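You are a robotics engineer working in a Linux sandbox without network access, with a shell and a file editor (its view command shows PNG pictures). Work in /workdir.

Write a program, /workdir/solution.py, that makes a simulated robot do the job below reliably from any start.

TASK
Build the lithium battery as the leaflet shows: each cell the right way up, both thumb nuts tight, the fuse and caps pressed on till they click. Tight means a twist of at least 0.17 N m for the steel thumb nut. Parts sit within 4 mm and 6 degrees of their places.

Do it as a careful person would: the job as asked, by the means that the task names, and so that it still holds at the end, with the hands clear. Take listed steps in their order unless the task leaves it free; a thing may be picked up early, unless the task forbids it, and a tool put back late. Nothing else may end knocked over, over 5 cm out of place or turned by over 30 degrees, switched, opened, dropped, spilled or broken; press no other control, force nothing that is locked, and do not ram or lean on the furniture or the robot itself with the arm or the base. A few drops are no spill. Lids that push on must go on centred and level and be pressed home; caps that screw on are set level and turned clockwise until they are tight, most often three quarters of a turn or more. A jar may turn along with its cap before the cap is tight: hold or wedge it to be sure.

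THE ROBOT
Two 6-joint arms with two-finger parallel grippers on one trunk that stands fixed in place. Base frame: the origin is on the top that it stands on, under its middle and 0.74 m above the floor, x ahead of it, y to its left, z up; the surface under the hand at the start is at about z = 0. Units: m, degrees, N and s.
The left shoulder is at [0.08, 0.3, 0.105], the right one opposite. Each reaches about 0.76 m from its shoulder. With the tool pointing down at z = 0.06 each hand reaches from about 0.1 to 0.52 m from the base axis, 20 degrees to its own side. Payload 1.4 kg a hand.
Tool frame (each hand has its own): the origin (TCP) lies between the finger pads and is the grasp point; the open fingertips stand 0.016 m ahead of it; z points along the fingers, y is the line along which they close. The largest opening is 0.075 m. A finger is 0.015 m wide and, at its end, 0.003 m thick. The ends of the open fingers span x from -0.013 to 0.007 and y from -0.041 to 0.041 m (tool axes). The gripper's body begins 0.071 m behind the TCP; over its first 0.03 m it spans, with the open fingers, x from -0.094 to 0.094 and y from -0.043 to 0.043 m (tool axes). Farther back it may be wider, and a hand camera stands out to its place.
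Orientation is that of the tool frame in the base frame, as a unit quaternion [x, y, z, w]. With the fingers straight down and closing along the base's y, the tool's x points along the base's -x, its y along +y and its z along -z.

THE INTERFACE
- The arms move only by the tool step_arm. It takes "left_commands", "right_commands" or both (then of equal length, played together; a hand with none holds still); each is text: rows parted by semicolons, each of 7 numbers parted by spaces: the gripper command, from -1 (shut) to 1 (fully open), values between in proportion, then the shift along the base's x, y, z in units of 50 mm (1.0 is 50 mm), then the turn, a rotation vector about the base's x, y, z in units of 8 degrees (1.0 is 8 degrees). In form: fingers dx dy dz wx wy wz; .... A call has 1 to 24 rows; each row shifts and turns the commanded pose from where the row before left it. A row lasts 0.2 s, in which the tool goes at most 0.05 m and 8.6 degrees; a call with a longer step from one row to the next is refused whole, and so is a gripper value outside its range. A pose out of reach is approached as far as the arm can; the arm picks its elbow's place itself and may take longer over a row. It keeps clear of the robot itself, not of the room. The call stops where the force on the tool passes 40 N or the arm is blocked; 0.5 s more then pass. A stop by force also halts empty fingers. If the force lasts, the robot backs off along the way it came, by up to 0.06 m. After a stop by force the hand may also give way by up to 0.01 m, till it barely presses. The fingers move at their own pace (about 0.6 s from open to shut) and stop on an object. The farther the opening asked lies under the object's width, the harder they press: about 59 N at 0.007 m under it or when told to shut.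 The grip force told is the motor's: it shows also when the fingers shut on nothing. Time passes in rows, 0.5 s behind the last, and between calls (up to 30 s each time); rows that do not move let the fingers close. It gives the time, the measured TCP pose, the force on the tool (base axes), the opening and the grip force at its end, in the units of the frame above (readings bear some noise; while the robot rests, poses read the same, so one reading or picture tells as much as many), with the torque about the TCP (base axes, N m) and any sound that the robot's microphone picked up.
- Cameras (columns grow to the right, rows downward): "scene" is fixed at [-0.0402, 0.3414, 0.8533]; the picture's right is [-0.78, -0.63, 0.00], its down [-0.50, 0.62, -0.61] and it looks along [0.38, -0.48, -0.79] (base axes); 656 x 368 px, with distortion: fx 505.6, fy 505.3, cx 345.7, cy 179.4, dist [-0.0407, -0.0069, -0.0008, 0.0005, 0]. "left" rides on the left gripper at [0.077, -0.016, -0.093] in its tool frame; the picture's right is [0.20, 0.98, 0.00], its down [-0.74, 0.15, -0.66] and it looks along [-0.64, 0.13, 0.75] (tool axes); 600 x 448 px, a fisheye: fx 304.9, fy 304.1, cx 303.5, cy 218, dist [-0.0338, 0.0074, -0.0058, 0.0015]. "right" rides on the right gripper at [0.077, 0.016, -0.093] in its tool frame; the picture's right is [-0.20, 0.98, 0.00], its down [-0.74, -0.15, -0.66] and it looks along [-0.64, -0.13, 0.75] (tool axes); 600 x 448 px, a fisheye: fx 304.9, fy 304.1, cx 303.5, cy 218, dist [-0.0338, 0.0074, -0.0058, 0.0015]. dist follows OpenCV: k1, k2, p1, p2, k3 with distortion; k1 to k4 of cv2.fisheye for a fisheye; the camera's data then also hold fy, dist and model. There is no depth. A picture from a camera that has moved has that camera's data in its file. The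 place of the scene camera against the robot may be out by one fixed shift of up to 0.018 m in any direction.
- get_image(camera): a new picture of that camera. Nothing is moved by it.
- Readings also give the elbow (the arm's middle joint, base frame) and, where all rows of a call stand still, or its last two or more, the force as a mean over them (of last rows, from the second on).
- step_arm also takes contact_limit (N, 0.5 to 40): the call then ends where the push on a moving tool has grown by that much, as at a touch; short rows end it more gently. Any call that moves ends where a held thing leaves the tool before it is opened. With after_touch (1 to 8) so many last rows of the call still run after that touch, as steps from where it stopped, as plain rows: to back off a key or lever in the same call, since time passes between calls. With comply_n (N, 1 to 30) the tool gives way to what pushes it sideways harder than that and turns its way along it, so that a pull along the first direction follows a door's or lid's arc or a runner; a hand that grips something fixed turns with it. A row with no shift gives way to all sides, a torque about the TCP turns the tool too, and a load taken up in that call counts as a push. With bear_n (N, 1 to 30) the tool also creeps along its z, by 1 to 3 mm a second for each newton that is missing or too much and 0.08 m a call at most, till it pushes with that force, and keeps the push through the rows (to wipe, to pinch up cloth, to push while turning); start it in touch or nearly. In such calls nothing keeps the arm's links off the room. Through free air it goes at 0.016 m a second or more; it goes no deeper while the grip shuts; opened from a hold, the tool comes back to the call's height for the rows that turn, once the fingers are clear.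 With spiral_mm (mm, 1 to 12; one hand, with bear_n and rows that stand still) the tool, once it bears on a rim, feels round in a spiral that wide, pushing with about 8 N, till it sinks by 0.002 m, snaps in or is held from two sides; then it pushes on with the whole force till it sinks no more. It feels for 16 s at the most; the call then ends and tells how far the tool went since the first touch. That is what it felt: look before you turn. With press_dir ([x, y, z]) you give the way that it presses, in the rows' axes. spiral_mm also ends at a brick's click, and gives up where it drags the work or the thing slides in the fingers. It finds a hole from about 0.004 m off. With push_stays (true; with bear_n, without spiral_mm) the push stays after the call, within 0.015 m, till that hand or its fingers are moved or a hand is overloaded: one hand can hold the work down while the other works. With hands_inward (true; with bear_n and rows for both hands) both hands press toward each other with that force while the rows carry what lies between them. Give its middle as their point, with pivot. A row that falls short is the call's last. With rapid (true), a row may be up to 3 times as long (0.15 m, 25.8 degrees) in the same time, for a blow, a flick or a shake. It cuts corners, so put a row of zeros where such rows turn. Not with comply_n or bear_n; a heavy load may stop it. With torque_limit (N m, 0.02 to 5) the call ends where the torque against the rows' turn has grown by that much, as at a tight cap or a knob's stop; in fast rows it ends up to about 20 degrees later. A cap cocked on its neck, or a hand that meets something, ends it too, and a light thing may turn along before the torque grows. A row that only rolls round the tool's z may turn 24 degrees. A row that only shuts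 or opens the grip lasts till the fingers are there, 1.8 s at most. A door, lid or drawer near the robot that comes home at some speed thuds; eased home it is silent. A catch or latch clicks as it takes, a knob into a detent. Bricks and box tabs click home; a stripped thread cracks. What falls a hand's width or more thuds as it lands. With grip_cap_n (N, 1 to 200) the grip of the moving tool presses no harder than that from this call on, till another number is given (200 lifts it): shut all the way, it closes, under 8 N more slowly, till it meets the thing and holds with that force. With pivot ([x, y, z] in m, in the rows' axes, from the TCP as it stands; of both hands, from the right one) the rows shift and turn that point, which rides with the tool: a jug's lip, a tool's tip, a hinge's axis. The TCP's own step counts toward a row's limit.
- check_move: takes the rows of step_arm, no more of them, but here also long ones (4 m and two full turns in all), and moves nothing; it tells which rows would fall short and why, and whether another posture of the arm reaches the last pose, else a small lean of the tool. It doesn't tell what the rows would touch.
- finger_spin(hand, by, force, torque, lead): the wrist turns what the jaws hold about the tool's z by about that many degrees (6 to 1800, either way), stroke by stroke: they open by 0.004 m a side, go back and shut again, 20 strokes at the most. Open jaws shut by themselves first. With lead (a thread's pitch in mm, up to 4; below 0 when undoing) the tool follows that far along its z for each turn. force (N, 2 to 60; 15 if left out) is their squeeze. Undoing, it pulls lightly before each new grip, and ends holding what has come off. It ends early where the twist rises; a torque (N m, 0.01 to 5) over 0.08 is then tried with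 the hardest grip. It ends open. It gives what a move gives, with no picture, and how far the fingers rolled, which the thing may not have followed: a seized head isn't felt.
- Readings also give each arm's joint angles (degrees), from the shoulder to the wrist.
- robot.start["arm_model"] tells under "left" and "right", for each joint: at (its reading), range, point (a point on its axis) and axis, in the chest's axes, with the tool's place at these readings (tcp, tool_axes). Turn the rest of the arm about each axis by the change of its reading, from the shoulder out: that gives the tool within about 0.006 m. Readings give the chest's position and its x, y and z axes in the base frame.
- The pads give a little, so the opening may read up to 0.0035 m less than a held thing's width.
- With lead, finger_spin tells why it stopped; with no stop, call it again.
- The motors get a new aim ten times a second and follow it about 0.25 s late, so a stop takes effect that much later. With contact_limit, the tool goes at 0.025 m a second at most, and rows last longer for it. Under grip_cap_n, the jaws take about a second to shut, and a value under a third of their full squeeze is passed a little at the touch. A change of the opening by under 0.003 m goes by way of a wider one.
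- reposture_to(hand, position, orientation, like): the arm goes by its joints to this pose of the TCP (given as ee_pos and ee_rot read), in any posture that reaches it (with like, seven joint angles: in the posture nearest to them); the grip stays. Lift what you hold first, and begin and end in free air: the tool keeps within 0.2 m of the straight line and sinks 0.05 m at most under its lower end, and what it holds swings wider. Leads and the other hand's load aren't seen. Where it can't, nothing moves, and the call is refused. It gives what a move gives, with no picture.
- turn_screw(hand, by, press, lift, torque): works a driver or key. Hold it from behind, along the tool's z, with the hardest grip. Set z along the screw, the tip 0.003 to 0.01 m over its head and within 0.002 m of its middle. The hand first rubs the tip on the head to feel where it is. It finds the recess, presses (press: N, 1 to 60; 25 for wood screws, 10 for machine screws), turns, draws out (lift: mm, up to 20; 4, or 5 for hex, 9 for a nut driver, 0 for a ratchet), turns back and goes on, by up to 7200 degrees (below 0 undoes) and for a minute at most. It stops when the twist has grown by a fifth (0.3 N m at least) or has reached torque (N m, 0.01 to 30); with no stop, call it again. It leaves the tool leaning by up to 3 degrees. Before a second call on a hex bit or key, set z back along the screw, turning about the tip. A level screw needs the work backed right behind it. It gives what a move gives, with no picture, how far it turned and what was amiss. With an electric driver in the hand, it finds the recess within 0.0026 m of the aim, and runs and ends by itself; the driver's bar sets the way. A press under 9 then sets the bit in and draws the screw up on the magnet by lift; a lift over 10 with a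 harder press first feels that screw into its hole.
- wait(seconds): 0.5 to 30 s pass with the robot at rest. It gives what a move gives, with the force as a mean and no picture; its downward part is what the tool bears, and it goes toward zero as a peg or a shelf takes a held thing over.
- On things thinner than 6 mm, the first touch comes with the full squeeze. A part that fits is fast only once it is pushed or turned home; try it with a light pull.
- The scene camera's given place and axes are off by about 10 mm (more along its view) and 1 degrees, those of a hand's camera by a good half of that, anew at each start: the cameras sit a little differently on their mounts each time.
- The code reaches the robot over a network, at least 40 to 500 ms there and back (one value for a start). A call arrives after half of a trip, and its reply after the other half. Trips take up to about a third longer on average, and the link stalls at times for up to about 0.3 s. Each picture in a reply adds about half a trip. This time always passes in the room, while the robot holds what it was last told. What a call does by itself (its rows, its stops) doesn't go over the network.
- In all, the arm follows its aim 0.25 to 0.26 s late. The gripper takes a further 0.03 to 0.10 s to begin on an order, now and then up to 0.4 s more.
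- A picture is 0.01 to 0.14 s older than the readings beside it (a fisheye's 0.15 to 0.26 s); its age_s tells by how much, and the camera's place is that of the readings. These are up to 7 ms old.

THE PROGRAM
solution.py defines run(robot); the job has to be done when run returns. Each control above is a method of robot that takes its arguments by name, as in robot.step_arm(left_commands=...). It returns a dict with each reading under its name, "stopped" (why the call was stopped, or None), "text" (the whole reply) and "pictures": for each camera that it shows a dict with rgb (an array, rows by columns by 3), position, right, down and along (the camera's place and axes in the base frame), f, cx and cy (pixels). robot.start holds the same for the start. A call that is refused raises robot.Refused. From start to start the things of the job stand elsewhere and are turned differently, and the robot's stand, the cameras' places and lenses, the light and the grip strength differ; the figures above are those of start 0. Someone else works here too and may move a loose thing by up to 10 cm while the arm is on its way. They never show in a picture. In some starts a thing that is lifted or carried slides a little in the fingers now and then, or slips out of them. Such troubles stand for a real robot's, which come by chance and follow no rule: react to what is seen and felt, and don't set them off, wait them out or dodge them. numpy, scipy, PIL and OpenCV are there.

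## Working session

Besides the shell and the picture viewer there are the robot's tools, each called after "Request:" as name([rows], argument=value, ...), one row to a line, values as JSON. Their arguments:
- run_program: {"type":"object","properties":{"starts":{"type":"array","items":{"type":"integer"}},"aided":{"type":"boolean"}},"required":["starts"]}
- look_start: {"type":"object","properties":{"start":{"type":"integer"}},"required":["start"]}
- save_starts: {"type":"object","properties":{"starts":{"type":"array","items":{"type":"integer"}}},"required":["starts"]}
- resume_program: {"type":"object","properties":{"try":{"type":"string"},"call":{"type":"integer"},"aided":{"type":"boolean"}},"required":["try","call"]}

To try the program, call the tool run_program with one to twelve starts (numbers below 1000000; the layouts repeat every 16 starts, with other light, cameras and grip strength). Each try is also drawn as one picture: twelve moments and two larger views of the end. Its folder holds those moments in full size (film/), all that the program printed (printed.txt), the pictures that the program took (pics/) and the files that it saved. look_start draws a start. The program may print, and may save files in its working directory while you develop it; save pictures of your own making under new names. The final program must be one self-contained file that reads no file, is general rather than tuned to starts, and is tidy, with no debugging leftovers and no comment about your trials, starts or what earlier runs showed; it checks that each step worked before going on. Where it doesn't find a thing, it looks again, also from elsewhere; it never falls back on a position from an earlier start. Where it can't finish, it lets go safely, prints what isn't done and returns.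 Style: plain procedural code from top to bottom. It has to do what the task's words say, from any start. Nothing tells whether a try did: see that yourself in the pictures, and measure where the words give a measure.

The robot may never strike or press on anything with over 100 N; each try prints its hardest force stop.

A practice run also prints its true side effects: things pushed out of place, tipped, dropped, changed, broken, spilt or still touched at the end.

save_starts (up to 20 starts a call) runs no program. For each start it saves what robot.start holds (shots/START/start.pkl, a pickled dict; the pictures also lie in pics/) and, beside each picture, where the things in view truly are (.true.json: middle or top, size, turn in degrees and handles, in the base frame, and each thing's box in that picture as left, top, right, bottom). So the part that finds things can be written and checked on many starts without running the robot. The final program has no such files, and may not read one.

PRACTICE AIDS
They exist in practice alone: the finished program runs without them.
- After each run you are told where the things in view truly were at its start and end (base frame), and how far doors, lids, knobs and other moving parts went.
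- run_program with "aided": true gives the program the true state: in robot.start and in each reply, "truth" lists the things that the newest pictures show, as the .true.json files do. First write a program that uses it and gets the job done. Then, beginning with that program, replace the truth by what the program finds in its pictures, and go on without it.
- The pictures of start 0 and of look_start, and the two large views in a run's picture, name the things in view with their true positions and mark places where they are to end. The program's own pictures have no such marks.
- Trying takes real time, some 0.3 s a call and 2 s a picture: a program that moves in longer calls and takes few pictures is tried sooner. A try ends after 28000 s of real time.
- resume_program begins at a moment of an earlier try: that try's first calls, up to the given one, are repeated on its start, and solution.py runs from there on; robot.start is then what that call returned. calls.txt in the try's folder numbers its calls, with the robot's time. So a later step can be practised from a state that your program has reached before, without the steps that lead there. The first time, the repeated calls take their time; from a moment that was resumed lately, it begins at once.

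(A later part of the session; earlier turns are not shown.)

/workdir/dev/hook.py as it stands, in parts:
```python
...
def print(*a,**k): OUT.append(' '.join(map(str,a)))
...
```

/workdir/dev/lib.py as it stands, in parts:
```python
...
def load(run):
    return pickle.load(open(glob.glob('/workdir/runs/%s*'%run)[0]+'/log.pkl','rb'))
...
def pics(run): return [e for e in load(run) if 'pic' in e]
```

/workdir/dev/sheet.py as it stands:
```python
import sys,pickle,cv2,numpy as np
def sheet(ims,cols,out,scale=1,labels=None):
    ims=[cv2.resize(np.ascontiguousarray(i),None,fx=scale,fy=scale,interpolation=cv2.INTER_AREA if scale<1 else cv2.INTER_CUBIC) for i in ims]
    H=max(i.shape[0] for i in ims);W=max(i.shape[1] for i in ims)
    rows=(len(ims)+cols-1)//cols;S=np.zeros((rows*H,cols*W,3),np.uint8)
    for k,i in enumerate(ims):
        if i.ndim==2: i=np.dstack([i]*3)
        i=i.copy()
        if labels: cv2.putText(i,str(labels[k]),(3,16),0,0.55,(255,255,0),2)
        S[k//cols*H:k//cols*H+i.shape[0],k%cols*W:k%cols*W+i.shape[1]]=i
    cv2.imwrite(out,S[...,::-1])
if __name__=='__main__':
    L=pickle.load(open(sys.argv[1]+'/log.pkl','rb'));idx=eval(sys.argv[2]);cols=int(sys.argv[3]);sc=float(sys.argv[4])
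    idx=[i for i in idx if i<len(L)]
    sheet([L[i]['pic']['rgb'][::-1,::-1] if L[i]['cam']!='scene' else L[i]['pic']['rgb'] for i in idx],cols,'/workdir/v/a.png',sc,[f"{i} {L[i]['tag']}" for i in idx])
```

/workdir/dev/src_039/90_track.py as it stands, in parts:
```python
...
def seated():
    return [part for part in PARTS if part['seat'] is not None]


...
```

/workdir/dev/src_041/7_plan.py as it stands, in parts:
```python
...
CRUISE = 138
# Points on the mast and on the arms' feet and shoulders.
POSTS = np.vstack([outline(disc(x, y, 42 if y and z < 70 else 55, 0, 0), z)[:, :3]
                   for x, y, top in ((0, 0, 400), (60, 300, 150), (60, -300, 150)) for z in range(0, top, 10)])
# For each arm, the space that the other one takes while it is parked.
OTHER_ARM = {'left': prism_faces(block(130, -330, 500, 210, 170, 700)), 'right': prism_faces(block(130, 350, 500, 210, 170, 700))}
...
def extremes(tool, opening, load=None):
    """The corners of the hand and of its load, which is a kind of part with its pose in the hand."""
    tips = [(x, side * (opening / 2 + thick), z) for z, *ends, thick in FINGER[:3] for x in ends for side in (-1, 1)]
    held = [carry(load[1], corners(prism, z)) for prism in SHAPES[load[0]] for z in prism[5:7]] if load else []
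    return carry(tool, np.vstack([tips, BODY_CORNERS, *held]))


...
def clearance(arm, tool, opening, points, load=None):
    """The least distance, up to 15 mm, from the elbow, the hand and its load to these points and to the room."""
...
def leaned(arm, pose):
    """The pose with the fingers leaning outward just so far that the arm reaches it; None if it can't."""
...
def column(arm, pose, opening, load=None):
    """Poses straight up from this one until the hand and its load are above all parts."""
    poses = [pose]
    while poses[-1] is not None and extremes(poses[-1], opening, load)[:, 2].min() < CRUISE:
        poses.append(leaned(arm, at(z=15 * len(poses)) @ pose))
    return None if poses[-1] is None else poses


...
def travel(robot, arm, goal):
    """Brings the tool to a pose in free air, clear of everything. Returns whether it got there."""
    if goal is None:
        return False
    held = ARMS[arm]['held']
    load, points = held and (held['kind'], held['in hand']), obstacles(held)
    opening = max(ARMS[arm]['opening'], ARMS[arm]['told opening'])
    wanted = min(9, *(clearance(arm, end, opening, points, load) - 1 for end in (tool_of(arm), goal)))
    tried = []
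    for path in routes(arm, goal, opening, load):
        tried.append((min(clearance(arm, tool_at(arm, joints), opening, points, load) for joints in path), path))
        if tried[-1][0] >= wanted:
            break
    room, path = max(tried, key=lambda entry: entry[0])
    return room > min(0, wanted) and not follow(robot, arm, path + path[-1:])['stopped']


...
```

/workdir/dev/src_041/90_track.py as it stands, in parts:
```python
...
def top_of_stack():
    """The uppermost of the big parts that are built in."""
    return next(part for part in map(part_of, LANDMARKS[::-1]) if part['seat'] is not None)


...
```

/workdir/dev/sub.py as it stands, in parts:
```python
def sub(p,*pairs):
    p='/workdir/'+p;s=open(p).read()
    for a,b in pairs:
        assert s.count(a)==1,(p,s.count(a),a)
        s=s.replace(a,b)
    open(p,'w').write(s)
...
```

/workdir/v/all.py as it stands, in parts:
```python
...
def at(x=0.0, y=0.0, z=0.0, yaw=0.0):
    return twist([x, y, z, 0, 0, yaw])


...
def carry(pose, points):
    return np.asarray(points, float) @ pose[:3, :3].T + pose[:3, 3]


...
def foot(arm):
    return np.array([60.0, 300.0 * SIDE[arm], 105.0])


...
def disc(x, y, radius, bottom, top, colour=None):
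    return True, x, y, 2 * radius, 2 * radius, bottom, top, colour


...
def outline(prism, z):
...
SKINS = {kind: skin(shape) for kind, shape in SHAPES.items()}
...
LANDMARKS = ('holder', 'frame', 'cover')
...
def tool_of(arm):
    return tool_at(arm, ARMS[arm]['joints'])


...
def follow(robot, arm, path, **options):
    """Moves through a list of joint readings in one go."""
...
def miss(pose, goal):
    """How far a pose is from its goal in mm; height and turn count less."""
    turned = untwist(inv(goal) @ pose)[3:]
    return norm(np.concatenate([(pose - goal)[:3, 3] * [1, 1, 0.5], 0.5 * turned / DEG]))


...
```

```bash
cd /workdir; cat src/91_*.py
```

```text
# ---------------------------------------------------------------- taking and setting down

def lift(robot, arm, height):
    goal = leaned(arm, at(z=height) @ tool_of(arm))
    if goal is not None:
        slide(robot, arm, goal)


def rise(robot, arm):
    """Draws the hand and its load straight up until they are above all parts."""
    held = ARMS[arm]['held']
    poses = column(arm, tool_of(arm), ARMS[arm]['opening'], held and (held['kind'], held['in hand']))
    if poses is None:
        lift(robot, arm, 40)
    else:
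        follow(robot, arm, [joints_for(arm, pose) for pose in poses + poses[-1:]])


def reach_for(robot, part, way):
    """Brings the open fingers round a part, and forgets the part if it isn't there. Returns whether they are round it."""
    arm, grasp, opening = way['arm'], way['grasp'], way['width'] + PICK_ROOM
    part['pose'], ARMS[arm]['told opening'] = way['start'], opening
    if not take_turn(robot, arm) or not travel(robot, arm, column(arm, part['pose'] @ grasp, opening)[-1]):
        return False
    seen = False
    for height in (32, 4, 0):
        view, before = look(robot, arm), part['pose']
        if height == 32:
            review(view, part['pose'], part)
        if in_view(view, part):
            seen = spot(view, part)
            if not seen:
                forget(part)
                return False
        goal = at(z=height) @ part['pose'] @ grasp
        if (apart(before, part['pose']) > 15 or leeway(joints_for(arm, part['pose'] @ grasp)) < 0
                or clearance(arm, part['pose'] @ grasp, opening, obstacles(part)) < 0):
            return False
        if height and not travel(robot, arm, leaned(arm, goal) if height > 20 else goal):
            return False
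    return seen and (settle(robot, arm, goal, 1.0) or miss(tool_of(arm), goal) < 2.5)


def pick(robot, part, way):
    """Takes a part as planned. Returns whether it is in the hand."""
    arm, grasp = way['arm'], way['grasp']
    if not reach_for(robot, part, way):
        return False
    off = untwist(inv(tool_of(arm)) @ part['pose'] @ grasp)
    set_fingers(robot, arm, 0)
    part.update({'in hand': twist(off * [1, 0, 1, 0, 1, 0]) @ inv(grasp), 'width': way['width'], 'home': part['pose']})
    if abs(ARMS[arm]['opening'] + 1.2 - way['width']) > 3.5:
        set_fingers(robot, arm, way['width'] + PICK_ROOM)
        return False
    ARMS[arm]['held'] = part
    rise(robot, arm)
    if not holds(arm):
        ARMS[arm]['held'] = None
        return False
    return sight_load(look(robot, arm), fresh=True)


def let_go(robot, arm, room):
    """Takes the push off the held part, opens the fingers a little and draws them up."""
    nudge(robot, arm, tool_of(arm), touching=True)
    set_fingers(robot, arm, min(OPEN, ARMS[arm]['opening'] + 1 + room))
    ARMS[arm]['held'] = None
    lift(robot, arm, 35)


def set_down(robot, arm, pose):
    """Stands the held part on the bench. Returns whether it is seen to stand there."""
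    part = ARMS[arm]['held']
    for height in (30, 6):
        if not travel(robot, arm, leaned(arm, at(z=height) @ pose @ inv(part['in hand']))) or not sight_load(look(robot, arm)):
            return False
    goal = pose @ inv(part['in hand'])
    work_down(robot, arm, at(z=5) @ goal, at(z=-2) @ goal, pose[:3, 3], 3)
    part['pose'] = tool_of(arm) @ part['in hand']
    let_go(robot, arm, PICK_ROOM)
    return sight_loose(look(robot, arm), part)


# ---------------------------------------------------------------- putting a part into its seat

# For each kind: what it sits on, how far above its seat it first meets that, the push (N) that it enters with,
# the radius in which it can slide about on the rim, and how far off it may land and still go in.
FITS = {'plus cell': ('holder', 20, 5.5, 1.5, 2), 'frame': ('holder', 37, 4, 1.5, 2.5), 'red link': ('frame', 9, 3.5, 1.5, 1.7),
        'cover': ('holder', 15, 4, 1.5, 2.5), 'nut': ('holder', 7.3, 3, 1, 1.7), 'fuse': ('cover', 8, 11, 0.6, 1.3),
        'red cap': ('red link', 12.7, 7, 0, 1.2), 'black cap': ('black link', 12.7, 7, 0, 1.2)}
FITS.update({'minus cell': FITS['plus cell'], 'black link': FITS['red link'], 'wide link': FITS['red link']})
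# How high over its seat a part is clear of the battery; the hollow cover comes down over the rods before it meets them.
CLEAR = {kind: entry[1] for kind, entry in FITS.items()} | {'cover': 28}
CLICKING = ('fuse', 'red cap', 'black cap')


def glance(robot, arm, view):
    """Moves the load aside to see the battery that it hides. Returns False if the battery isn't seen where it should be."""
    held, points, count, best = ARMS[arm]['held'], obstacles(ARMS[arm]['held']), 45, None
    for radius in (50, 75, 110):
        for yaw in ALL_ROUND[::2]:
            pose = leaned(arm, at(*carry(turn(z=yaw), [radius, 0, 3])) @ view['tool'])
            if pose is not None and clearance(arm, pose, view['opening'], points, (held['kind'], held['in hand'])) > 6:
                count, best = max((count, best), (stack_in_sight(view, pose), pose), key=lambda entry: entry[0])
        if count > IN_SIGHT:
            break
    if not travel(robot, arm, best):
        return True
    view = look(robot, arm)
    return sight_load(view) and (sight_stack(view) or count < IN_SIGHT)


def watch(robot, arm, anchor, insist=False):
    """Looks at the held part and, unless it hides that, at what it goes onto. Returns whether all is as it should be."""
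    view = look(robot, arm)
    if not sight_load(view):
        return False
    if stack_in_sight(view, view['tool']) < IN_SIGHT or not sight_stack(view):
        return not insist or glance(robot, arm, view)
    top = top_of_stack()
    if anchor is not top:
        pose, support, count = sight(view, anchor, SEATED, reaches=REACHES[-3:])
        if support > 0.45 and count > 20:
            anchor.update(pose=pose, seat=top['seat'] @ inv(top['pose']) @ pose)
    return True


def tool_over(part, anchor, seat, height, aside=(0, 0)):
    """The tool's pose that holds the part so high over its seat, and so far aside."""
    return anchor['pose'] @ seat @ at(*aside, height) @ inv(part['in hand'])


def off_seat(part, anchor, seat):
    return untwist(inv(anchor['pose'] @ seat) @ part['pose'])


def height_over(part, anchor, seat):
    """How high the part's highest corner stands over its place in the seat."""
    return carry(inv(anchor['pose'] @ seat) @ part['pose'], 0.9 * corners(SHAPES[part['kind']][0], 0))[:, 2].max()


def gauge(robot, arm, goal):
    """Stands a low part on the battery for a moment, beside its seat, which shows just how far from the camera it is held."""
    part, top = ARMS[arm]['held'], top_of_stack()
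    points, load, roof = obstacles(part), (part['kind'], part['in hand']), top['pose'] @ at(z=SHAPES[top['kind']][0][6])
    spots = level_grid(np.arange(-84, 85, 7), np.arange(-35, 36, 7), 0).reshape(-1, 3)
    aside = np.abs(spots - carry(inv(roof), goal[:3, 3]))[:, :2]
    spots = carry(roof, spots[np.all((aside > 6.5) & (aside < 20), axis=1)] if is_link(part) else spots)
    part['gauged'] = True
    for spot in sorted(spots, key=lambda spot: norm(spot - goal[:3, 3])):
        tools = [at(*spot - goal[:3, 3] + [0, 0, height]) @ goal @ inv(part['in hand']) for height in (0, 7, 16, 25)]
        if all(leeway(joints_for(arm, tool)) > DEG and clearance(arm, tool, part['width'], points, load) > 6
               for tool in tools[1:]) and travel(robot, arm, tools[1]):
            break
    else:
        return True
    work_down(robot, arm, at(z=5) @ tools[0], tools[0], spot, 3.5)
    view = look(robot, arm)
    if not sight_load(view):
        return False
    if sight_stack(view):
        ray = carry(part['pose'], [0, 0, 12]) - eye_of(view)
        shift = ray * (SHAPES[top['kind']][0][6] - (inv(top['pose']) @ part['pose'])[2, 3]) / ray[2]
        if norm(shift) < 10:
            part['in hand'] = inv(view['tool']) @ at(*shift) @ part['pose']
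    part['gauged'] = True
    slide(robot, arm, tools[-1])
    return True


def needs_gauging(part):
    return (is_small(part) or is_link(part)) and not part['gauged']


def approach(robot, arm, anchor, seat):
    """Brings the held part close over its seat. Returns whether it got there and, as it is held, can go on."""
    part = ARMS[arm]['held']
    above = column(arm, tool_over(part, anchor, seat, 0), ARMS[arm]['opening'], (part['kind'], part['in hand']))
    if above is None or not travel(robot, arm, above[-1]) or not watch(robot, arm, anchor):
        return False
    if needs_gauging(part) and not gauge(robot, arm, anchor['pose'] @ seat):
        return False
    hover = CLEAR[part['kind']] + 10
    if not travel(robot, arm, leaned(arm, tool_over(part, anchor, seat, hover))) or not watch(robot, arm, anchor, insist=True):
        return False
    over_seat, in_seat = (tool_over(part, anchor, seat, height) for height in (hover, 0))
    if leeway(joints_for(arm, in_seat)) < 0 or clearance(arm, in_seat, part['width'] + RELEASE_ROOM, obstacles(part)) < -1:
        return False
    return miss(tool_of(arm), over_seat) < 15 or travel(robot, arm, leaned(arm, over_seat))


def next_aim(misses, catch):
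    """Where the mouth most likely is, against where it is seen to be, after these touchdowns have missed it."""
    grid = level_grid(*[np.arange(-6, 6.1, 0.5)] * 2, 0)[..., :2]
    odds = np.exp(-norm(grid, axis=-1) / 1.5)
    for missed in misses:
        odds *= 1 - 0.85 * np.exp(-(norm(grid - missed, axis=-1) / catch) ** 4)
    return grid.reshape(-1, 2)[cv2.GaussianBlur(odds, (0, 0), catch).argmax()]


def enter(robot, arm, anchor, seat):
    """Feels the held part into the mouth of its seat, trying round about if need be. Returns whether it is in."""
    part, misses = ARMS[arm]['held'], []
    _, mouth, force, radius, catch = FITS[part['kind']]
    for _ in range(10):
        aside = next_aim(misses, catch)
        if not misses:
            slide(robot, arm, tool_over(part, anchor, seat, mouth + 5), 7)
        for _ in range(4):
            nudge(robot, arm, tool_over(part, anchor, seat, mouth + 3, aside))
            if not watch(robot, arm, anchor) or needs_gauging(part):
                return False
            off = off_seat(part, anchor, seat) - [*aside, mouth + 3, 0, 0, 0]
            if norm(off[:2]) < 0.6 * catch and abs(off[2]) < 2 and norm(off[3:]) < 1.2 * DEG:
                break
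        work_down(robot, arm, tool_over(part, anchor, seat, mouth + 2, aside), tool_over(part, anchor, seat, mouth - 1, aside),
                  part['pose'][:3, 3], force, radius)
        if not watch(robot, arm, anchor):
            return False
        landed = off_seat(part, anchor, seat)[:2]
        if height_over(part, anchor, seat) < mouth - 2.5 and norm(landed) < (4.5 if is_small(part) else 8):
            return True
        if needs_gauging(part):
            return False
        misses.append(aside if radius > 0.8 else landed)
        if norm(landed) > 4:
            slide(robot, arm, at(z=mouth + 3 - off_seat(part, anchor, seat)[2]) @ tool_of(arm))
    return False


def push_home(robot, arm, anchor, seat):
    """Works the part down into its seat, until it clicks if it is of that kind. Returns whether it is there."""
    part = ARMS[arm]['held']
    clicks = part['kind'] in CLICKING
    for force in (14, 19, 26) if clicks else (4, 6, 9):
        start = tool_over(part, anchor, seat, max(0, off_seat(part, anchor, seat)[2] - 2))
        work_down(robot, arm, start, tool_over(part, anchor, seat, 0), part['pose'][:3, 3], force)
        if not watch(robot, arm, anchor):
            return False
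        if height_over(part, anchor, seat) < 3.5 and (not clicks or any('snap' in sound for sound in HEARD)):
            return True
    return height_over(part, anchor, seat) < 1.3


def sits(view, part):
    """Whether a part is seen in its seat."""
    if not sight_stack(view):
        return False
    if part is top_of_stack():
        return abs(part_of('holder')['pose'][2, 3]) < 5 and part['pose'][2, 2] > np.cos(2.5 * DEG)
    pose, support, _ = sight(view, part, SEATED * [1, 1, 30, 1, 1, 1])
    return support > 0.33 and norm(untwist(inv(part['pose']) @ pose)[:3]) < 6


def leave(robot, arm, anchor, seat):
    """Lets go of the part in its seat and looks at it, if need be twice. Returns whether it is seen there."""
    part = ARMS[arm]['held']
    part.update(seat=anchor['seat'] @ seat, pose=anchor['pose'] @ seat)
    let_go(robot, arm, RELEASE_ROOM)
    if sits(look(robot, arm), part):
        return True
    return travel(robot, arm, over(arm, *part['pose'][:2, 3], yaw_of(tool_of(arm) @ DOWN), 190)) and sits(look(robot, arm), part)
```

```bash
cd /workdir; cat src/92_*.py src/93_*.py; cat dev/full.py dev/pl.py dev/mk.py dev/hook.py
```

```text
# ---------------------------------------------------------------- turning the thumb nuts
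# Angles here count clockwise, seen from above.

# The light grip (N) slips on the nut before it can do harm. The twists (N m) are as read, with the wrist's friction.
LIGHT_GRIP, HARD_GRIP = 24, 200
SNUG, TIGHT = 0.17, 0.35
CLEAR_OF_NUT, TURN = 34, 2 * np.pi


def nut_pose(nut):
    """A nut halfway down its thread, where the fingers stay while it turns."""
    return level(nut['pose']) @ at(z=-2.5)


def plan_strokes(nut):
    """The arm, the grasp and the first and last angle of the longest stroke about the nut's rod; or None."""
    points, pose, best = obstacles(nut), nut_pose(nut), (20 * DEG, None)
    angles = np.arange(48) * 7.5 * DEG
    for (grasp, _, cost), arm in itertools.product(grasps_of('nut'), SIDE):
        tools = [pose @ at(yaw=-angle) @ grasp for angle in angles]
        free = [min(leeway(joints_for(arm, at(z=z) @ tool)) for z in (0, 6)) > 3 * DEG
                and clearance(arm, tool, CLEAR_OF_NUT, points) > 3 for tool in tools]
        count, first = max((np.argmin(np.append(np.roll(free, -first), False)), first) for first in range(48))
        if angles[count - 1] * (count > 0) - cost > best[0]:
            best = angles[count - 1] - cost, {'arm': arm, 'grasp': grasp, 'first': angles[first], 'last': angles[first] + angles[count - 1]}
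    return best[1]


def on_nut(nut, strokes, angle):
    return nut_pose(nut) @ at(yaw=-angle) @ strokes['grasp']


def angle_of(nut, strokes):
    """The angle at which the tool stands."""
    middle = (strokes['first'] + strokes['last']) / 2
    return middle - yaw_of(tool_of(strokes['arm']) @ inv(on_nut(nut, strokes, middle)))


def swing_to(robot, nut, strokes, angle, step=7.5 * DEG, **options):
    """Turns the tool about the rod."""
    start = angle_of(nut, strokes)
    angles = np.append(np.linspace(start, angle, int(abs(angle - start) / step) + 2)[1:], angle)
    return follow(robot, strokes['arm'], [joints_for(strokes['arm'], on_nut(nut, strokes, angle)) for angle in angles], **options)


def go_to_nut(robot, nut):
    """Puts open fingers round a nut on its rod. Returns the plan of the strokes, or None."""
    strokes = plan_strokes(nut)
    if strokes is None or not take_turn(robot, strokes['arm']):
        return None
    arm, middle = strokes['arm'], (strokes['first'] + strokes['last']) / 2
    ARMS[arm]['told opening'] = CLEAR_OF_NUT + 4
    for height in (30, 0):
        pose = leaned(arm, at(z=height) @ on_nut(nut, strokes, middle)) if height else on_nut(nut, strokes, middle)
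        if pose is None or not travel(robot, arm, pose) or not sight_stack(look(robot, arm)):
            return None
    return strokes


def grip_nut(robot, nut, strokes, angle, force):
    """Opens the fingers, turns them to an angle and shuts them again. Returns whether they hold the nut."""
    arm = strokes['arm']
    if ARMS[arm]['told opening'] < CLEAR_OF_NUT:
        set_fingers(robot, arm, CLEAR_OF_NUT)
    swing_to(robot, nut, strokes, angle)
    set_fingers(robot, arm, 0, grip_cap_n=force)
    return abs(ARMS[arm]['opening'] - 23) < 3


def run_nut(robot, nut, strokes, amount):
    """Runs a nut down by so much, or back if that is below zero. Returns whether it became snug on the way; None if it is missed."""
    start, end = (strokes['first'], strokes['last'])[::int(np.sign(amount))]
    while abs(amount) > DEG:
        if not grip_nut(robot, nut, strokes, start, LIGHT_GRIP if amount > 0 else HARD_GRIP):
            return None
        stroke = min(amount, end - start, key=abs)
        reply = swing_to(robot, nut, strokes, start + stroke, touching=True)
        if amount > 0 and (reply['stopped'] or reply[strokes['arm'] + '_wrist_torque'][2] > SNUG):
            return True
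        amount -= stroke
    return False


def tighten(robot, nut, strokes):
    """Turns a snug nut on in small steps until the twist is there twice running. Returns whether it is."""
    for _ in range(int(3 * TURN / (strokes['last'] - strokes['first']))):
        if not grip_nut(robot, nut, strokes, strokes['first'], HARD_GRIP):
            return False
        felt = 0
        for angle in np.arange(strokes['first'] + 5 * DEG, strokes['last'], 9 * DEG):
            before, felt = felt, swing_to(robot, nut, strokes, angle, 3 * DEG, touching=True)[strokes['arm'] + '_wrist_torque'][2]
            if min(before, felt) > TIGHT:
                return True
    return False


def leave_nut(robot, strokes):
    nudge(robot, strokes['arm'], tool_of(strokes['arm']), touching=True)
    set_fingers(robot, strokes['arm'], CLEAR_OF_NUT, grip_cap_n=HARD_GRIP)
    rise(robot, strokes['arm'])


def fasten(robot, first, second):
    """Tightens both nuts. Returns whether both are tight.

    The rods stand outside the cells, so one nut alone would tip the cover like a see-saw. The first nut therefore
    stops short of the cover, and the second is eased again before the first comes down.
    """
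    for nut, amounts, finish in ((first, [4.2], False), (second, [9, -0.55], False), (first, [5], True), (second, [], True)):
        strokes = go_to_nut(robot, nut)
        if strokes is None:
            return False
        done = all(run_nut(robot, nut, strokes, amount * TURN) is not None for amount in amounts)
        done = done and (not finish or tighten(robot, nut, strokes))
        leave_nut(robot, strokes)
        if not done:
            return False
    return True


# ---------------------------------------------------------------- when something has gone wrong

def search(robot, arm, place):
    """Looks for the missing parts, first round a place and then all over the bench. Returns whether all are found."""
    (x, y), middle, views = place[:2, 3], part_of('holder')['pose'][1, 3], []
    stations = [(own, (x + dx, y + dy, yaw * DEG)) for own in sorted(SIDE, key=lambda own: own != arm)
                for dx, dy, yaw in ((30, 0, 0), (0, -60, -60), (0, 60, 60))]
    stations += [(own, (x, middle + y, yaw * DEG)) for own in STATIONS for x, y, yaw in STATIONS[own]]
    for own, station in stations:
        pose = over(own, *station)
        if pose is None or not take_turn(robot, own) or not travel(robot, own, pose):
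            continue
        views.append(look(robot, own))
        for part in review(views[-1], place) if len(views) == 1 else []:
            forget(part)
        find_parts(views[-1:], NEEDED, BARE_BENCH, VERY_SURE)
        find_parts(views[-1:], CELLS, BARE_BENCH, VERY_SURE, fallen=True)
        if not any(map(missing, NEEDED)):
            return True
    find_parts(views, NEEDED, BARE_BENCH)
    find_parts(views, CELLS, BARE_BENCH, fallen=True)
    return not any(map(missing, NEEDED))


def free_hand(robot, arm):
    """Stands what the hand still holds on the bench, or forgets where that is if it has lost it, and draws the hand up."""
    part = ARMS[arm]['held']
    if holds(arm):
        rise(robot, arm)
        grasp, others = inv(part['in hand']), (obstacles(part), solids_but(part))
        rests = [at(yaw=yaw) for yaw in np.arange(0, PERIOD[part['kind']] + 0.1, np.pi / 4)]
        places = [pose for place in (part['home'], *free_places(part, rests)) for pose in alike(part['kind'], place)]
        places.sort(key=lambda pose: access(arm, part['kind'], pose, grasp, part['width'] + PICK_ROOM, 10, *others))
        if any(holds(arm) and set_down(robot, arm, pose) for pose in (places[0], part['home'], *places[1:4])):
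            part = None
    if ARMS[arm]['held'] is not None and not holds(arm):
        let_go(robot, arm, PICK_ROOM)
    if part is not None and ARMS[arm]['held'] is None:
        forget(part)
    rise(robot, arm)


def came_out(robot, arm, part):
    """Whether a part that was put into its seat turns up on the bench."""
    lacking = missing(part['kind'])
    forget(part)
    search(robot, arm, part['pose'])
    if missing(part['kind']) <= lacking:
        return True
    PARTS.append(part)
    return False


# ---------------------------------------------------------------- the job

def remoteness(pose):
    return min(norm(pose[:2, 3] - foot(arm)[:2]) for arm in SIDE)


def choose(kind, seat):
    """A loose part of this kind and the way to its seat or, where that is awkward, to a better place on the bench."""
    anchor, plumb = part_of(FITS[kind][0]), CLEAR[kind] + 8
    goal = at(*anchor['pose'][:2, 3], anchor['seat'][2, 3], yaw_of(anchor['pose'])) @ seat
    best, chosen = {'cost': np.inf}, None
    parts = sorted((part for part in loose() if part['kind'] == kind and upright(part['pose'])),
                   key=lambda part: -remoteness(part['pose']))
    for part in parts:
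        way = best['cost'] > 1.4 and plan(part, [goal], plumb)
        if way and way['cost'] < best['cost']:
            best, chosen = {**way, 'seat': seat @ inv(goal) @ way['end']}, part
    for part in parts:
        way = best['cost'] > 1.7 and part['moves'] < 2 and plan_relay(part, rests_of(part, yaw_of(goal)), [goal], plumb)
        if way and way['cost'] + 0.3 < best['cost']:
            best, chosen = way, part
    return chosen, chosen and best


def next_moves(kind, seat):
    """Parts and their ways (or None), the most pressing first: fallen cells, a part of this kind, what stands in its way."""
    for cell in (part for part in loose() if not upright(part['pose'])):
        yield cell, plan_rescue(cell)
    yield choose(kind, seat)
    wanted = [part for part in loose() if part['kind'] == kind] + [{'pose': part_of(FITS[kind][0])['pose'] @ seat}]
    near = [(min(apart(part['pose'], other['pose']) for other in wanted), part) for part in loose() if part['kind'] != kind]
    for gap_to_wanted, part in sorted(near, key=lambda entry: entry[0]):
        if gap_to_wanted < 200 and part['moves'] < 2:
            yield part, plan_aside(part)


def put_in(robot, arm, seat):
    """Puts the held part into a seat. Returns whether it is seen to sit there."""
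    part = ARMS[arm]['held']
    anchor = part_of(FITS[part['kind']][0])
    HEARD.clear()
    for _ in range(3):
        if all(step(robot, arm, anchor, seat) for step in (approach, enter, push_home)):
            return leave(robot, arm, anchor, seat) or not came_out(robot, arm, part)
        if not holds(arm):
            return False
        nudge(robot, arm, tool_of(arm), touching=True)
        rise(robot, arm)
        if not sight_load(look(robot, arm), fresh=True):
            return False
    return False


def move(robot, part, way):
    """Takes a part to its seat or its new place as planned, and clears up if that goes wrong. Returns whether it is there."""
    arm = way['arm']
    if pick(robot, part, way):
        if put_in(robot, arm, way['seat']) if 'seat' in way else set_down(robot, arm, way['end']):
            part['moves'] += 1
            return True
    FAILED.append((part['kind'], arm, way['grasp']))
    place = tool_of(arm)
    free_hand(robot, arm)
    if not holds(arm):
        search(robot, arm, place)
    return False


def build_in(robot, kind, seat):
    """Fetches a part of this kind and puts it into a seat, trying again if that goes wrong. Returns whether it is in."""
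    FAILED.clear()
    for _ in range(12):
        part, way = next(((part, way) for part, way in next_moves(kind, seat) if way), (None, None))
        if way is None and not (missing(kind) and search(robot, 'right', part_of('holder')['pose'])):
            return False
        if way is not None and move(robot, part, way) and 'seat' in way:
            return True
        if any(map(holds, SIDE)):
            return False
    return False


def make_room(robot):
    """Moves those low parts away from the holder that the growing battery would shut in."""
    for part in [part for part in loose() if is_small(part) or is_link(part)]:
        known = any(part is other for other in PARTS) and not any(map(holds, SIDE))
        way = known and hemmed_in(part, part['pose']) and plan_aside(part)
        if way:
            move(robot, part, way)


def steps():
    """The leaflet's steps in their order: a name and the seats that are filled in it."""
    wells = [('plus cell' if x in COLUMNS[::2] else 'minus cell', at(x, y, 6)) for x in COLUMNS for y in ROWS]
    wells.sort(key=lambda well: -remoteness(part_of('holder')['pose'] @ well[1]))
    return [('cells', wells),
            ('frame', [('frame', at(z=76))]),
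            ('links', [('wide link', at()), ('red link', at(-54)), ('black link', at(54))]),
            ('cover', [('cover', at(z=85))]),
            ('nuts', [('nut', at(x, 0, 105.7)) for x in RODS]),
            ('fuse', [('fuse', at(0, -20, 14.7))]),
            ('caps', [(kind, at(0, -12, 24.8)) for kind in ('red cap', 'black cap')])]


def build(robot, undone):
    """Works through the steps, striking each off the list once it is done."""
    if not survey(robot):
        print('Not all parts were found.')
        return
    for name, seats in steps():
        if name in ('cells', 'frame', 'cover'):
            make_room(robot)
        for kind, seat in seats:
            if any(map(holds, SIDE)) or not build_in(robot, kind, seat):
                print(f'A {kind} could not be put in.')
                return
        if name == 'nuts' and not fasten(robot, *[part for part in PARTS if part['kind'] == 'nut']):
            print('The nuts could not be tightened.')
            return
        undone.remove(name)


def finish(robot):
    """Leaves both hands empty and clear of the work."""
    for arm in SIDE:
        free_hand(robot, arm)
        if holds(arm):
            slide(robot, arm, at(z=-tool_of(arm)[2, 3]) @ tool_of(arm), contact_limit=8)
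            let_go(robot, arm, PICK_ROOM)
    for arm in SIDE:
        park(robot, arm)


def run(robot):
    undone = ['cells', 'frame', 'links', 'cover', 'nuts', 'fuse', 'caps']
    begin(robot)
    build(robot, undone)
    finish(robot)
    print('Not done: ' + ', '.join(undone) if undone else 'The battery is built.')
VERB=[1]
def spy(name,level,fmt):
    f=globals()[name]
    def g(*a,**k):
        r=f(*a,**k)
        if VERB[0]>=level: print('  '*level+name,fmt(r,*a,**k),'@%d'%CALLS[0])
        return r
    globals()[name]=g
spy('sight',3,lambda r,v,p,*a,**k:'%s %s s%.2f n%d'%(p['kind'],show(inv(p['pose'])@r[0]),r[1],r[2]))
spy('height_over',2,lambda r,p,A,s:'%.1f %s'%(r,show(inv(A['pose']@s)@p['pose'])));spy('sight_stack',3,lambda r,*a:'%s %s'%(r,show(part_of('holder')['pose'])));spy('glance',1,lambda r,*a:r)
spy('pick',1,lambda r,robot,p,w:'%s %s %s c%.2f tilt%.0f w%.1f %s'%(r,p['kind'],w['arm'],w['cost'],np.arcsin(w['grasp'][2,0])/DEG,ARMS[w['arm']]['opening'],show(p['in hand']@w['grasp']) if r else ''))
for n in('approach','enter','push_home','leave','set_down'): spy(n,1,lambda r,*a:r)
def F(robot,arm): return np.array(robot.last[arm+'_contact_force'])
def xfetch(robot,p,seats):
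    A=part_of(FITS[p['kind']][0]);up=FITS[p['kind']][1]+8
    G=[at(*A['pose'][:2,3],A['seat'][2,3],yaw_of(A['pose']))@s for s in seats];w=plan(p,G,up)
    if not w or w['cost']>1.7:
        r=plan_relay(p,G,up);print('relay',w and w['cost'],r and r['cost'])
        if r and (not w or r['cost']+.3<w['cost']): assert pick(robot,p,r);set_down(robot,r['arm'],r['end']);w=plan(p,G,up)
    k=np.argmin([apart(g,w['end']) for g in G]);seat=seats[k]@inv(G[k])@w['end']
    assert pick(robot,p,w);assert approach(robot,w['arm'],A,seat);p['to']=seat;p['arm']=w['arm'];mark('hover '+p['kind'])
    return w['arm'],A,seat
def xall(robot,p,seats):
    a=xfetch(robot,p,seats);assert enter(robot,*a);assert push_home(robot,*a);leave(robot,*a);mark('placed '+p['kind'])
spy('gauge',1,lambda r,robot,arm,g:'%s %s'%(r,show(ARMS[arm]['held']['in hand'])[:3]))
spy('next_aim',2,lambda r,m,c:r if m else '')
for n in('search','free_hand','reach_for','tighten'): spy(n,1,lambda r,*a:r)
spy('run_nut',1,lambda r,robot,n,s,a:'%s %s %.1f range %.0f'%(r,s['arm'],a/TURN,(s['last']-s['first'])/DEG))
spy('survey',1,lambda r,*a:'%s %s'%(r,[(p['kind'],*p['pose'][:2,3].round().astype(int).tolist()) for p in PARTS]))
_bi=build_in
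def build_in(robot,kind,seat):
    mark('begin '+kind);LIMIT[0]=CALLS[0]+420;return _bi(robot,kind,seat)
_fa=fasten
def fasten(*a):
    mark('fasten');LIMIT[0]=CALLS[0]+500;return _fa(*a)
spy('swing_to',2,lambda r,robot,n,s,a,*x,**k:'%.0f->%.0f T%.2f'%(a/DEG,angle_of(n,s)/DEG,r[s['arm']+'_wrist_torque'][2]) if k else '-')
_nu=nudge;_wa=watch
def watch(robot,arm,anchor,insist=False):
    r=_wa(robot,arm,anchor,insist);p=ARMS[arm]['held']
    if not r: print('    watch False holds',holds(arm),'@%d'%CALLS[0])
    elif SEAT: print('      off',show(inv(anchor['pose']@SEAT[0])@p['pose']),'F',np.array(robot.last[arm+'_contact_force']),'@%d'%CALLS[0])
    return r
SEAT=[];_pi=put_in
def put_in(robot,arm,seat):
    SEAT[:]=[seat];mark('put '+ARMS[arm]['held']['kind']);return _pi(robot,arm,seat)
_sl=sight_load
def sight_load(view,fresh=False):
    p=ARMS[view['arm']]['held'];b=p['in hand'];r=_sl(view,fresh)
    if not fresh and p['in hand'] is not b: print('    SLID',show(inv(b)@p['in hand']),'z%.0f'%p['pose'][2,3],'@%d'%CALLS[0])
    return r
def dev(robot):
    VERB[0]=2;main(robot);mark('end')
# pl.py layouts... : dry run of the planner
exec(open('/workdir/dev/lib.py').read())
S=pickle.load(open('/workdir/v/states.pkl','rb'))
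def tag(w): return '%s%.1f/%d'%(w['arm'][0],w['cost'],round(np.arcsin(w['grasp'][2,0])/DEG))
O=[]
def move(robot,part,way):
    if 'seat' in way:
        if way['cost']>1.7: O.append('%s:%s'%(part['kind'],tag(way)))
        A=part_of(FITS[part['kind']][0]);part.update(seat=A['seat']@way['seat'],pose=A['pose']@way['seat'])
    else:
        O.append('(%s %s)'%(part['kind'],tag(way)));part['pose']=way['end'];part['moves']+=1
    return True
def survey(robot): return True
def search(*a): return False
def fasten(robot,*N):
    for n in N:
        s=plan_strokes(n);O.append('st%d'%((s['last']-s['first'])/DEG) if s else 'NOSTROKE')
    return True
def go(k):
    restore({'state':S[k]});t=time.time();O[:]=['L%d'%k];U=['cells', 'frame', 'links', 'cover', 'nuts', 'fuse', 'caps']
    for a in ARMS.values(): a['held']=None
    build(None,U)
    print(*O,U or '','t%.0f'%(time.time()-t),flush=True)
if __name__=='__main__':
    from multiprocessing import Pool
    Pool(2).map(go,[int(a) for a in sys.argv[1:]] or range(16),1)
# mk.py exp.py [run tag [k]]: solution.py = src + hooks + experiment (+ state at a mark of an earlier run)
import sys,glob,pickle,base64,zlib
src=''.join(open(f).read() for f in sorted(glob.glob('/workdir/src/[0-9]*.py')))
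if len(sys.argv)>1:
    src=src.replace('def run(robot)','def main(robot)')+'\n'+open('/workdir/dev/hook.py').read()+'\n'+open(sys.argv[1]).read()
    if len(sys.argv)>2:
        L=[e for e in pickle.load(open(glob.glob('/workdir/runs/%s*'%sys.argv[2])[0]+'/log.pkl','rb')) if e['tag']==sys.argv[3]]
        s=L[int(sys.argv[4]) if len(sys.argv)>4 else 0]['state'];print('resume at call',s['calls'])
        src+='\nSTATE=%r\n'%base64.b64encode(zlib.compress(pickle.dumps(s)))
open('/workdir/solution.py','w').write(src)
# ---- development hooks (not part of the final program)
import builtins
OUT=[]
def print(*a,**k): OUT.append(' '.join(map(str,a)))
import pickle,copy,time,base64,zlib,traceback
np.set_printoptions(suppress=True,linewidth=220,precision=1)
LIMIT=[1e9];TAIL=4;LOG=[];CALLS=[0];NP=[0];T0=time.time()
def show(M):
    v=untwist(M);return np.r_[v[:3],v[3:]/DEG]
class Wrap:
    def __init__(s,r): s.r=r;s.start=r.start;s.Refused=r.Refused
    def __getattr__(s,n):
        def f(**k):
            assert CALLS[0]<LIMIT[0],'dev limit'
            r=getattr(s.r,n)(**k);CALLS[0]+=1
            if n=='get_image': NP[0]+=1;s.pic=r['pictures'][k['camera']]
            else:
                s.last=r
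                if r.get('stopped'): print('  STOP@%d'%CALLS[0],r['stopped'])
                for l in r['text'].split('\n'):
                    if not l.startswith(('t:','left','right','chest','stop')) and l.strip(): print('  TEXT@%d'%CALLS[0],l[:300])
            return r
        return f
def state(): return copy.deepcopy(dict(ARMS=ARMS,PARTS=PARTS,ROOM=ROOM,BARE=BARE_BENCH,FAILED=FAILED,calls=CALLS[0]))
_look=look
def look(robot,arm):
    import sys
    v=_look(robot,arm);p=dict(robot.pic);p['rgb']=cv2.imencode('.png',p['rgb'])[1]
    LOG.append(dict(tag=sys._getframe(1).f_code.co_name,arm=arm,pic=p,state=state()));return v
def mark(tag):
    LOG.append(dict(tag=tag,state=state()));print('# %s call %d pic %d t %.0f cpu %.0f'%(tag,CALLS[0],sum('pic' in e for e in LOG),time.time()-T0,time.process_time()))
def run(robot):
    w=Wrap(robot)
    try:
        if 'STATE' in globals():
            s=pickle.loads(zlib.decompress(base64.b64decode(STATE)));ARMS.update(s['ARMS']);PARTS[:]=s['PARTS'];[p.setdefault('moves',0) for p in PARTS];ROOM.update(s['ROOM']);CALLS[0]=s['calls'];BARE_BENCH[:]=s.get('BARE',BENCH);FAILED[:]=s.get('FAILED',[])
            for a in ARMS.values(): a.setdefault('aim',a['joints']+PLAY*a['heading'])
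        dev(w)
    except Exception: print(traceback.format_exc()[-1500:])
    open('out.txt','w').write('\n'.join(OUT)+'\n');builtins.print('\n'.join(l[:200] for l in OUT[-TAIL:]))
    pickle.dump(LOG,open('log.pkl','wb'))
```

```bash
cd /workdir; cat dev/sub.py dev/lib.py dev/multi.py dev/lg.sh
```

```text
def sub(p,*pairs):
    p='/workdir/'+p;s=open(p).read()
    for a,b in pairs:
        assert s.count(a)==1,(p,s.count(a),a)
        s=s.replace(a,b)
    open(p,'w').write(s)
def cut(p,a,b,new):
    p='/workdir/'+p;s=open(p).read();i=s.index(a);j=s.index(b,i+1) if b else len(s)
    open(p,'w').write(s[:i]+new+s[j:])
import glob,pickle,sys,os,time
sys.path.insert(0,'/workdir/dev')
exec(compile(''.join(open(f).read() for f in sorted(glob.glob('/workdir/src/[0-9]*.py'))),'/workdir/v/all.py','exec'))
open('/workdir/v/all.py','w').write(''.join(open(f).read() for f in sorted(glob.glob('/workdir/src/[0-9]*.py'))))
from sheet import sheet
np.set_printoptions(suppress=True,linewidth=200,precision=2)
SETS=sorted(glob.glob('/workdir/runs/00[78]_start*'),key=lambda s:int(s.split('start')[1])%16)
def reset():
    for a in SIDE: ARMS[a]=dict(errors=np.zeros(8),mount=GIVEN_MOUNT[a].copy())
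def rgb(view): return (255*np.clip(view['light'],0,1)**(0.75/2.2)).astype(np.uint8)
def draw(view,items,s=2,crop=None,others=()):
    im=cv2.resize(rgb(view),None,fx=s,fy=s,interpolation=cv2.INTER_CUBIC);U=[]
    for it in items:
        kind,pose=it[:2]
        E=visible_edges(view,kind,pose,others)
        if not len(E): continue
        u=project(view,carry(pose,E[:,:3]));U.append(u)
        for p in (u+0.5)*s-0.5: cv2.circle(im,tuple((p*16).round().astype(int)),14,it[2] if len(it)>2 else (0,255,0),-1,cv2.LINE_AA,4)
    if crop is not None and U:
        u=np.vstack(U);a=np.maximum(u.min(0)-crop,0).astype(int)*s;b=(u.max(0)+crop).astype(int)*s;im=im[a[1]:b[1],a[0]:b[0]]
    return im[::-1,::-1]
def show(M):
    v=untwist(M);return np.r_[v[:3],v[3:]/DEG]
def load(run):
    return pickle.load(open(glob.glob('/workdir/runs/%s*'%run)[0]+'/log.pkl','rb'))
def restore(e):
    import copy
    s=copy.deepcopy(e['state']);ARMS.update(s['ARMS']);PARTS[:]=s['PARTS'];[p.setdefault('moves',0) for p in PARTS];BARE_BENCH[:]=s.get('BARE',BENCH);ROOM.clear();ROOM.update(s['ROOM'])
    if 'pic' in e:
        p=dict(e['pic']);p['rgb']=cv2.imdecode(p['rgb'],1);return make_view(e['arm'],p,ARMS[e['arm']]['opening'])
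def pics(run): return [e for e in load(run) if 'pic' in e]
# multi.py cols scale run:calls ... : like vw.py for several runs, by call number
import sys,subprocess,cv2,numpy as np,pickle,glob,os
exec(open('/workdir/dev/lib.py').read())
ims=[];lab=[]
for a in sys.argv[3:]:
  run,cs=a.split(':');L=load(run if '_' in run else os.environ['R']+'_start'+run);I=[i for i,e in enumerate(L) if 'pic' in e]
  for c in cs.split(','):
    k=min(range(len(I)),key=lambda k:abs(L[I[k]]['state']['calls']-int(c)))
    e=L[I[k]];v=restore(e);ns=L[min(I[k]+1,len(L)-1)]['state'];nx=ns['PARTS']
    if len(nx)==len(PARTS): 
        for p,q in zip(PARTS,nx):
            if p is not ARMS[e['arm']]['held']: p['pose']=q['pose'] if apart(p['pose'],q['pose'])<15 else p['pose']
            elif 'in hand' in q: p['pose']=v['tool']@q['in hand']
    s=3;im=cv2.resize(rgb(v),None,fx=s,fy=s,interpolation=cv2.INTER_CUBIC)
    if not os.environ.get('RAW'):
      for p in PARTS:
        if apart(p['pose'],v['tool'])<150 and (p['seat'] is None or 'cell' not in p['kind'] or part_of('frame')['seat'] is None):
            E=visible_edges(v,p['kind'],p['pose'],solids_but(p))
            for u in (project(v,carry(p['pose'],E[:,:3]))+0.5)*s-0.5: cv2.circle(im,tuple((u*16).round().astype(int)),20,(0,255,0) if p is not ARMS[e['arm']]['held'] else (255,0,255),-1,cv2.LINE_AA,4)
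    x0,x1,y0,y1=eval(os.environ.get('CROP','130,470,20,330'))
    ims.append(im[y0*s:y1*s,x0*s:x1*s][::-1,::-1]);lab.append('%s %s c%d'%(run[-3:],e['tag'],e['state']['calls']))
sheet(ims,int(sys.argv[1]),'/workdir/v/a.png',float(sys.argv[2]),lab)
#!/bin/bash
# lg.sh run [last n lines] [v]: compact log
f=$(ls -d /workdir/runs/$1*|head -1)/out.txt
if [ -z "$3" ]; then grep -v "next_aim\|approach True\|reach_for True\|enter True\|push_home True\|leave True\|swing_to\|^      off\|head pan\|# put" $f; else grep -v "head pan\|next_aim  @\|swing_to -" $f; fi | cut -c1-${W:-125} | tail -${2:-1000}
```

```bash
cd /workdir; export OMP_NUM_THREADS=1; cat > /tmp/e1.py <<'EOF'
exec(open('/workdir/dev/sub.py').read())
sub('src/91_handle.py',("""    part.update(seat=anchor['seat'] @ seat, pose=anchor['pose'] @ seat)
""","""    unturned = at(*seat[:3, 3])
    part.update(seat=anchor['seat'] @ unturned, pose=anchor['pose'] @ unturned)
"""))
sub('src/90_track.py',("""    return next(part for part in map(part_of, LANDMARKS[::-1]) if part['seat'] is not None)
""","""    return next(part for kind in LANDMARKS[::-1] for part in seated() if part['kind'] == kind)
"""))
sub('src/7_plan.py',("""POSTS = np.vstack([outline(disc(x, y, 42 if y and z < 70 else 55, 0, 0), z)[:, :3]
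                   for x, y, top in ((0, 0, 400), (60, 300, 150), (60, -300, 150)) for z in range(0, top, 10)])
""","""SHOULDER = 84
POSTS = np.vstack([outline(disc(0, 0, 55, 0, 0), z)[:, :3] for z in range(0, 400, 10)]
                  + [outline(disc(*foot(arm)[:2], 42 if z < 65 else SHOULDER, 0, 0), z)[:, :3]
                     for arm in SIDE for z in range(5, 160, 10)])
"""),
('''    """Poses straight up from this one until the hand and its load are above all parts."""
    poses = [pose]
    while poses[-1] is not None and extremes(poses[-1], opening, load)[:, 2].min() < CRUISE:
        poses.append(leaned(arm, at(z=15 * len(poses)) @ pose))
''','''    """Poses up from this one until the hand and its load are above all parts; the load swerves round the shoulder."""
    poses, swerve = [pose], np.zeros(2)
    if load:
        offsets = carry(pose @ load[1], SKINS[load[0]][0])[:, :2] - foot(arm)[:2]
        nearest = offsets[norm(offsets, axis=1).argmin()]
        swerve = nearest * max(0, (SHOULDER + 12) / norm(nearest) - 1)
    while poses[-1] is not None and extremes(poses[-1], opening, load)[:, 2].min() < CRUISE:
        poses.append(leaned(arm, at(*swerve * min(1, (len(poses) - 1) / 2), 15 * len(poses)) @ pose))
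'''),
("""    wanted = min(9, *(clearance(arm, end, opening, points, load) - 1 for end in (tool_of(arm), goal)))
    tried = []
""","""    here, there = (clearance(arm, end, opening, points, load) for end in (tool_of(arm), goal))
    if there < -3:
        return False
    wanted, tried = min(9, here - 1, there - 1), []
"""),
("""    return room > min(0, wanted) and not follow(robot, arm, path + path[-1:])['stopped']
""","""    return room > min(0, wanted) and not follow(robot, arm, path + path[-1:])['stopped'] and miss(tool_of(arm), goal) < 20
"""))
EOF
python3 /tmp/e1.py; (time python3 dev/pl.py) > /tmp/pl.txt 2>&1 &
sleep 1; R=041 RAW=1 CROP=0,600,0,448 python3 - <<'EOF'
exec(open('/workdir/dev/lib.py').read())
for r in ('041_start79','041_start85','041_start83','039_start67','039_start71'):
    print(r,[(e['tag'][:6],e['state']['calls']) for e in pics(r) if e['tag'] in('search',)])
EOF
grep -h "thud\|left the tool" runs/04*/out.txt runs/039*/out.txt | cut -c1-150 | head -50
```

```text
041_start79 [('search', 49), ('search', 171), ('search', 400), ('search', 402), ('search', 406), ('search', 410), ('search', 412), ('search', 414), ('search', 416), ('search', 419), ('search', 421), ('search', 423), ('search', 426), ('search', 428), ('search', 430), ('search', 432), ('search', 465), ('search', 467), ('search', 470), ('search', 472), ('search', 474), ('search', 476), ('search', 478), ('search', 481), ('search', 483), ('search', 485), ('search', 488), ('search', 490), ('search', 492), ('search', 494), ('search', 584), ('search', 586), ('search', 589), ('search', 592), ('search', 594), ('search', 597), ('search', 601), ('search', 603), ('search', 605), ('search', 607), ('search', 610), ('search', 612), ('search', 614), ('search', 617), ('search', 619), ('search', 621), ('search',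 623), ('search', 627), ('search', 629), ('search', 632), ('search', 634), ('search', 636), ('search', 638), ('search', 640), ('search', 643), ('search', 645), ('search', 647), ('search', 650), ('search', 652), ('search', 654), ('search', 656)]
041_start85 [('search', 740), ('search', 783), ('search', 1134), ('search', 1148)]
041_start83 [('search', 104), ('search', 382)]
039_start67 [('search', 209), ('search', 211), ('search', 213), ('search', 216), ('search', 220), ('search', 224), ('search', 226), ('search', 228), ('search', 231), ('search', 233), ('search', 235), ('search', 237), ('search', 240), ('search', 242), ('search', 244), ('search', 246), ('search', 248)]
039_start71 [('search', 139), ('search', 142), ('search', 144), ('search', 147), ('search', 150), ('search', 152), ('search', 155), ('search', 159), ('search', 161), ('search', 163), ('search', 165), ('search', 168), ('search', 170), ('search', 172), ('search', 175), ('search', 177), ('search', 179), ('search', 181), ('search', 183)]
  STOP@44 stopped in row 10 (right hand): the held thing left the tool; the commanded pose is now the measured one
  TEXT@163 heard: thud
  STOP@165 stopped in row 1 (right hand): the held thing left the tool; the commanded pose is now the measured one
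  TEXT@397 heard: thud
  STOP@398 stopped in row 1 (right hand): the held thing left the tool; the commanded pose is now the measured one
  STOP@578 stopped in row 22 (right hand): the held thing left the tool; the commanded pose is now the measured one
  TEXT@578 heard: thud
  STOP@1000 stopped in row 7 (right hand): the held thing left the tool; the commanded pose is now the measured one
  STOP@1035 stopped in row 17 (right hand): the held thing left the tool; the commanded pose is now the measured one
  STOP@927 stopped in row 20 (right hand): the held thing left the tool; the commanded pose is now the measured one
  STOP@673 stopped in row 13 (right hand): the held thing left the tool; the commanded pose is now the measured one
  STOP@98 stopped in row 8 (left hand): the held thing left the tool; the commanded pose is now the measured one
  TEXT@98 heard: thud
  STOP@376 stopped in row 15 (right hand): the held thing left the tool; the commanded pose is now the measured one
  TEXT@376 heard: thud
  STOP@1058 stopped in row 18 (right hand): the held thing left the tool; the commanded pose is now the measured one
  STOP@737 stopped in row 12 (right hand): the held thing left the tool; the commanded pose is now the measured one
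  TEXT@737 heard: thud
  TEXT@1145 heard: thud
  STOP@1146 stopped in row 1 (right hand): the held thing left the tool; the commanded pose is now the measured one
  STOP@209 stopped in row 9 (right hand): the held thing left the tool; the commanded pose is now the measured one
  STOP@362 stopped in row 10 (right hand): the held thing left the tool; the commanded pose is now the measured one
  STOP@807 stopped in row 19 (right hand): the held thing left the tool; the commanded pose is now the measured one
  STOP@74 stopped in row 9 (right hand): the held thing left the tool; the commanded pose is now the measured one
  STOP@754 stopped in row 21 (right hand): the held thing left the tool; the commanded pose is now the measured one
  STOP@788 stopped in row 8 (right hand): the held thing left the tool; the commanded pose is now the measured one
  STOP@305 stopped in row 9 (right hand): the held thing left the tool; the commanded pose is now the measured one
  STOP@794 stopped in row 16 (right hand): the held thing left the tool; the commanded pose is now the measured one
  STOP@827 stopped in row 16 (right hand): the held thing left the tool; the commanded pose is now the measured one
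  STOP@527 stopped in row 4 (right hand): the held thing left the tool; the commanded pose is now the measured one
  STOP@328 stopped in row 11 (right hand): the held thing left the tool; the commanded pose is now the measured one
  STOP@385 stopped in row 9 (right hand): the held thing left the tool; the commanded pose is now the measured one
  STOP@204 stopped in row 12 (right hand): the held thing left the tool; the commanded pose is now the measured one
  STOP@347 stopped in row 10 (right hand): the held thing left the tool; the commanded pose is now the measured one
  STOP@564 stopped in row 9 (right hand): the held thing left the tool; the commanded pose is now the measured one
  STOP@810 stopped in row 23 (left hand): the held thing left the tool; the commanded pose is now the measured one
  STOP@847 stopped in row 18 (right hand): the held thing left the tool; the commanded pose is now the measured one
  STOP@862 stopped in row 14 (right hand): the held thing left the tool; the commanded pose is now the measured one
  STOP@760 stopped in row 14 (right hand): the held thing left the tool; the commanded pose is now the measured one
  STOP@793 stopped in row 24 (right hand): the held thing left the tool; the commanded pose is now the measured one
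  STOP@134 stopped in row 10 (right hand): the held thing left the tool; the commanded pose is now the measured one
  TEXT@134 heard: thud
  STOP@673 stopped in row 9 (right hand): the held thing left the tool; the commanded pose is now the measured one
  STOP@706 stopped in row 24 (right hand): the held thing left the tool; the commanded pose is now the measured one
```

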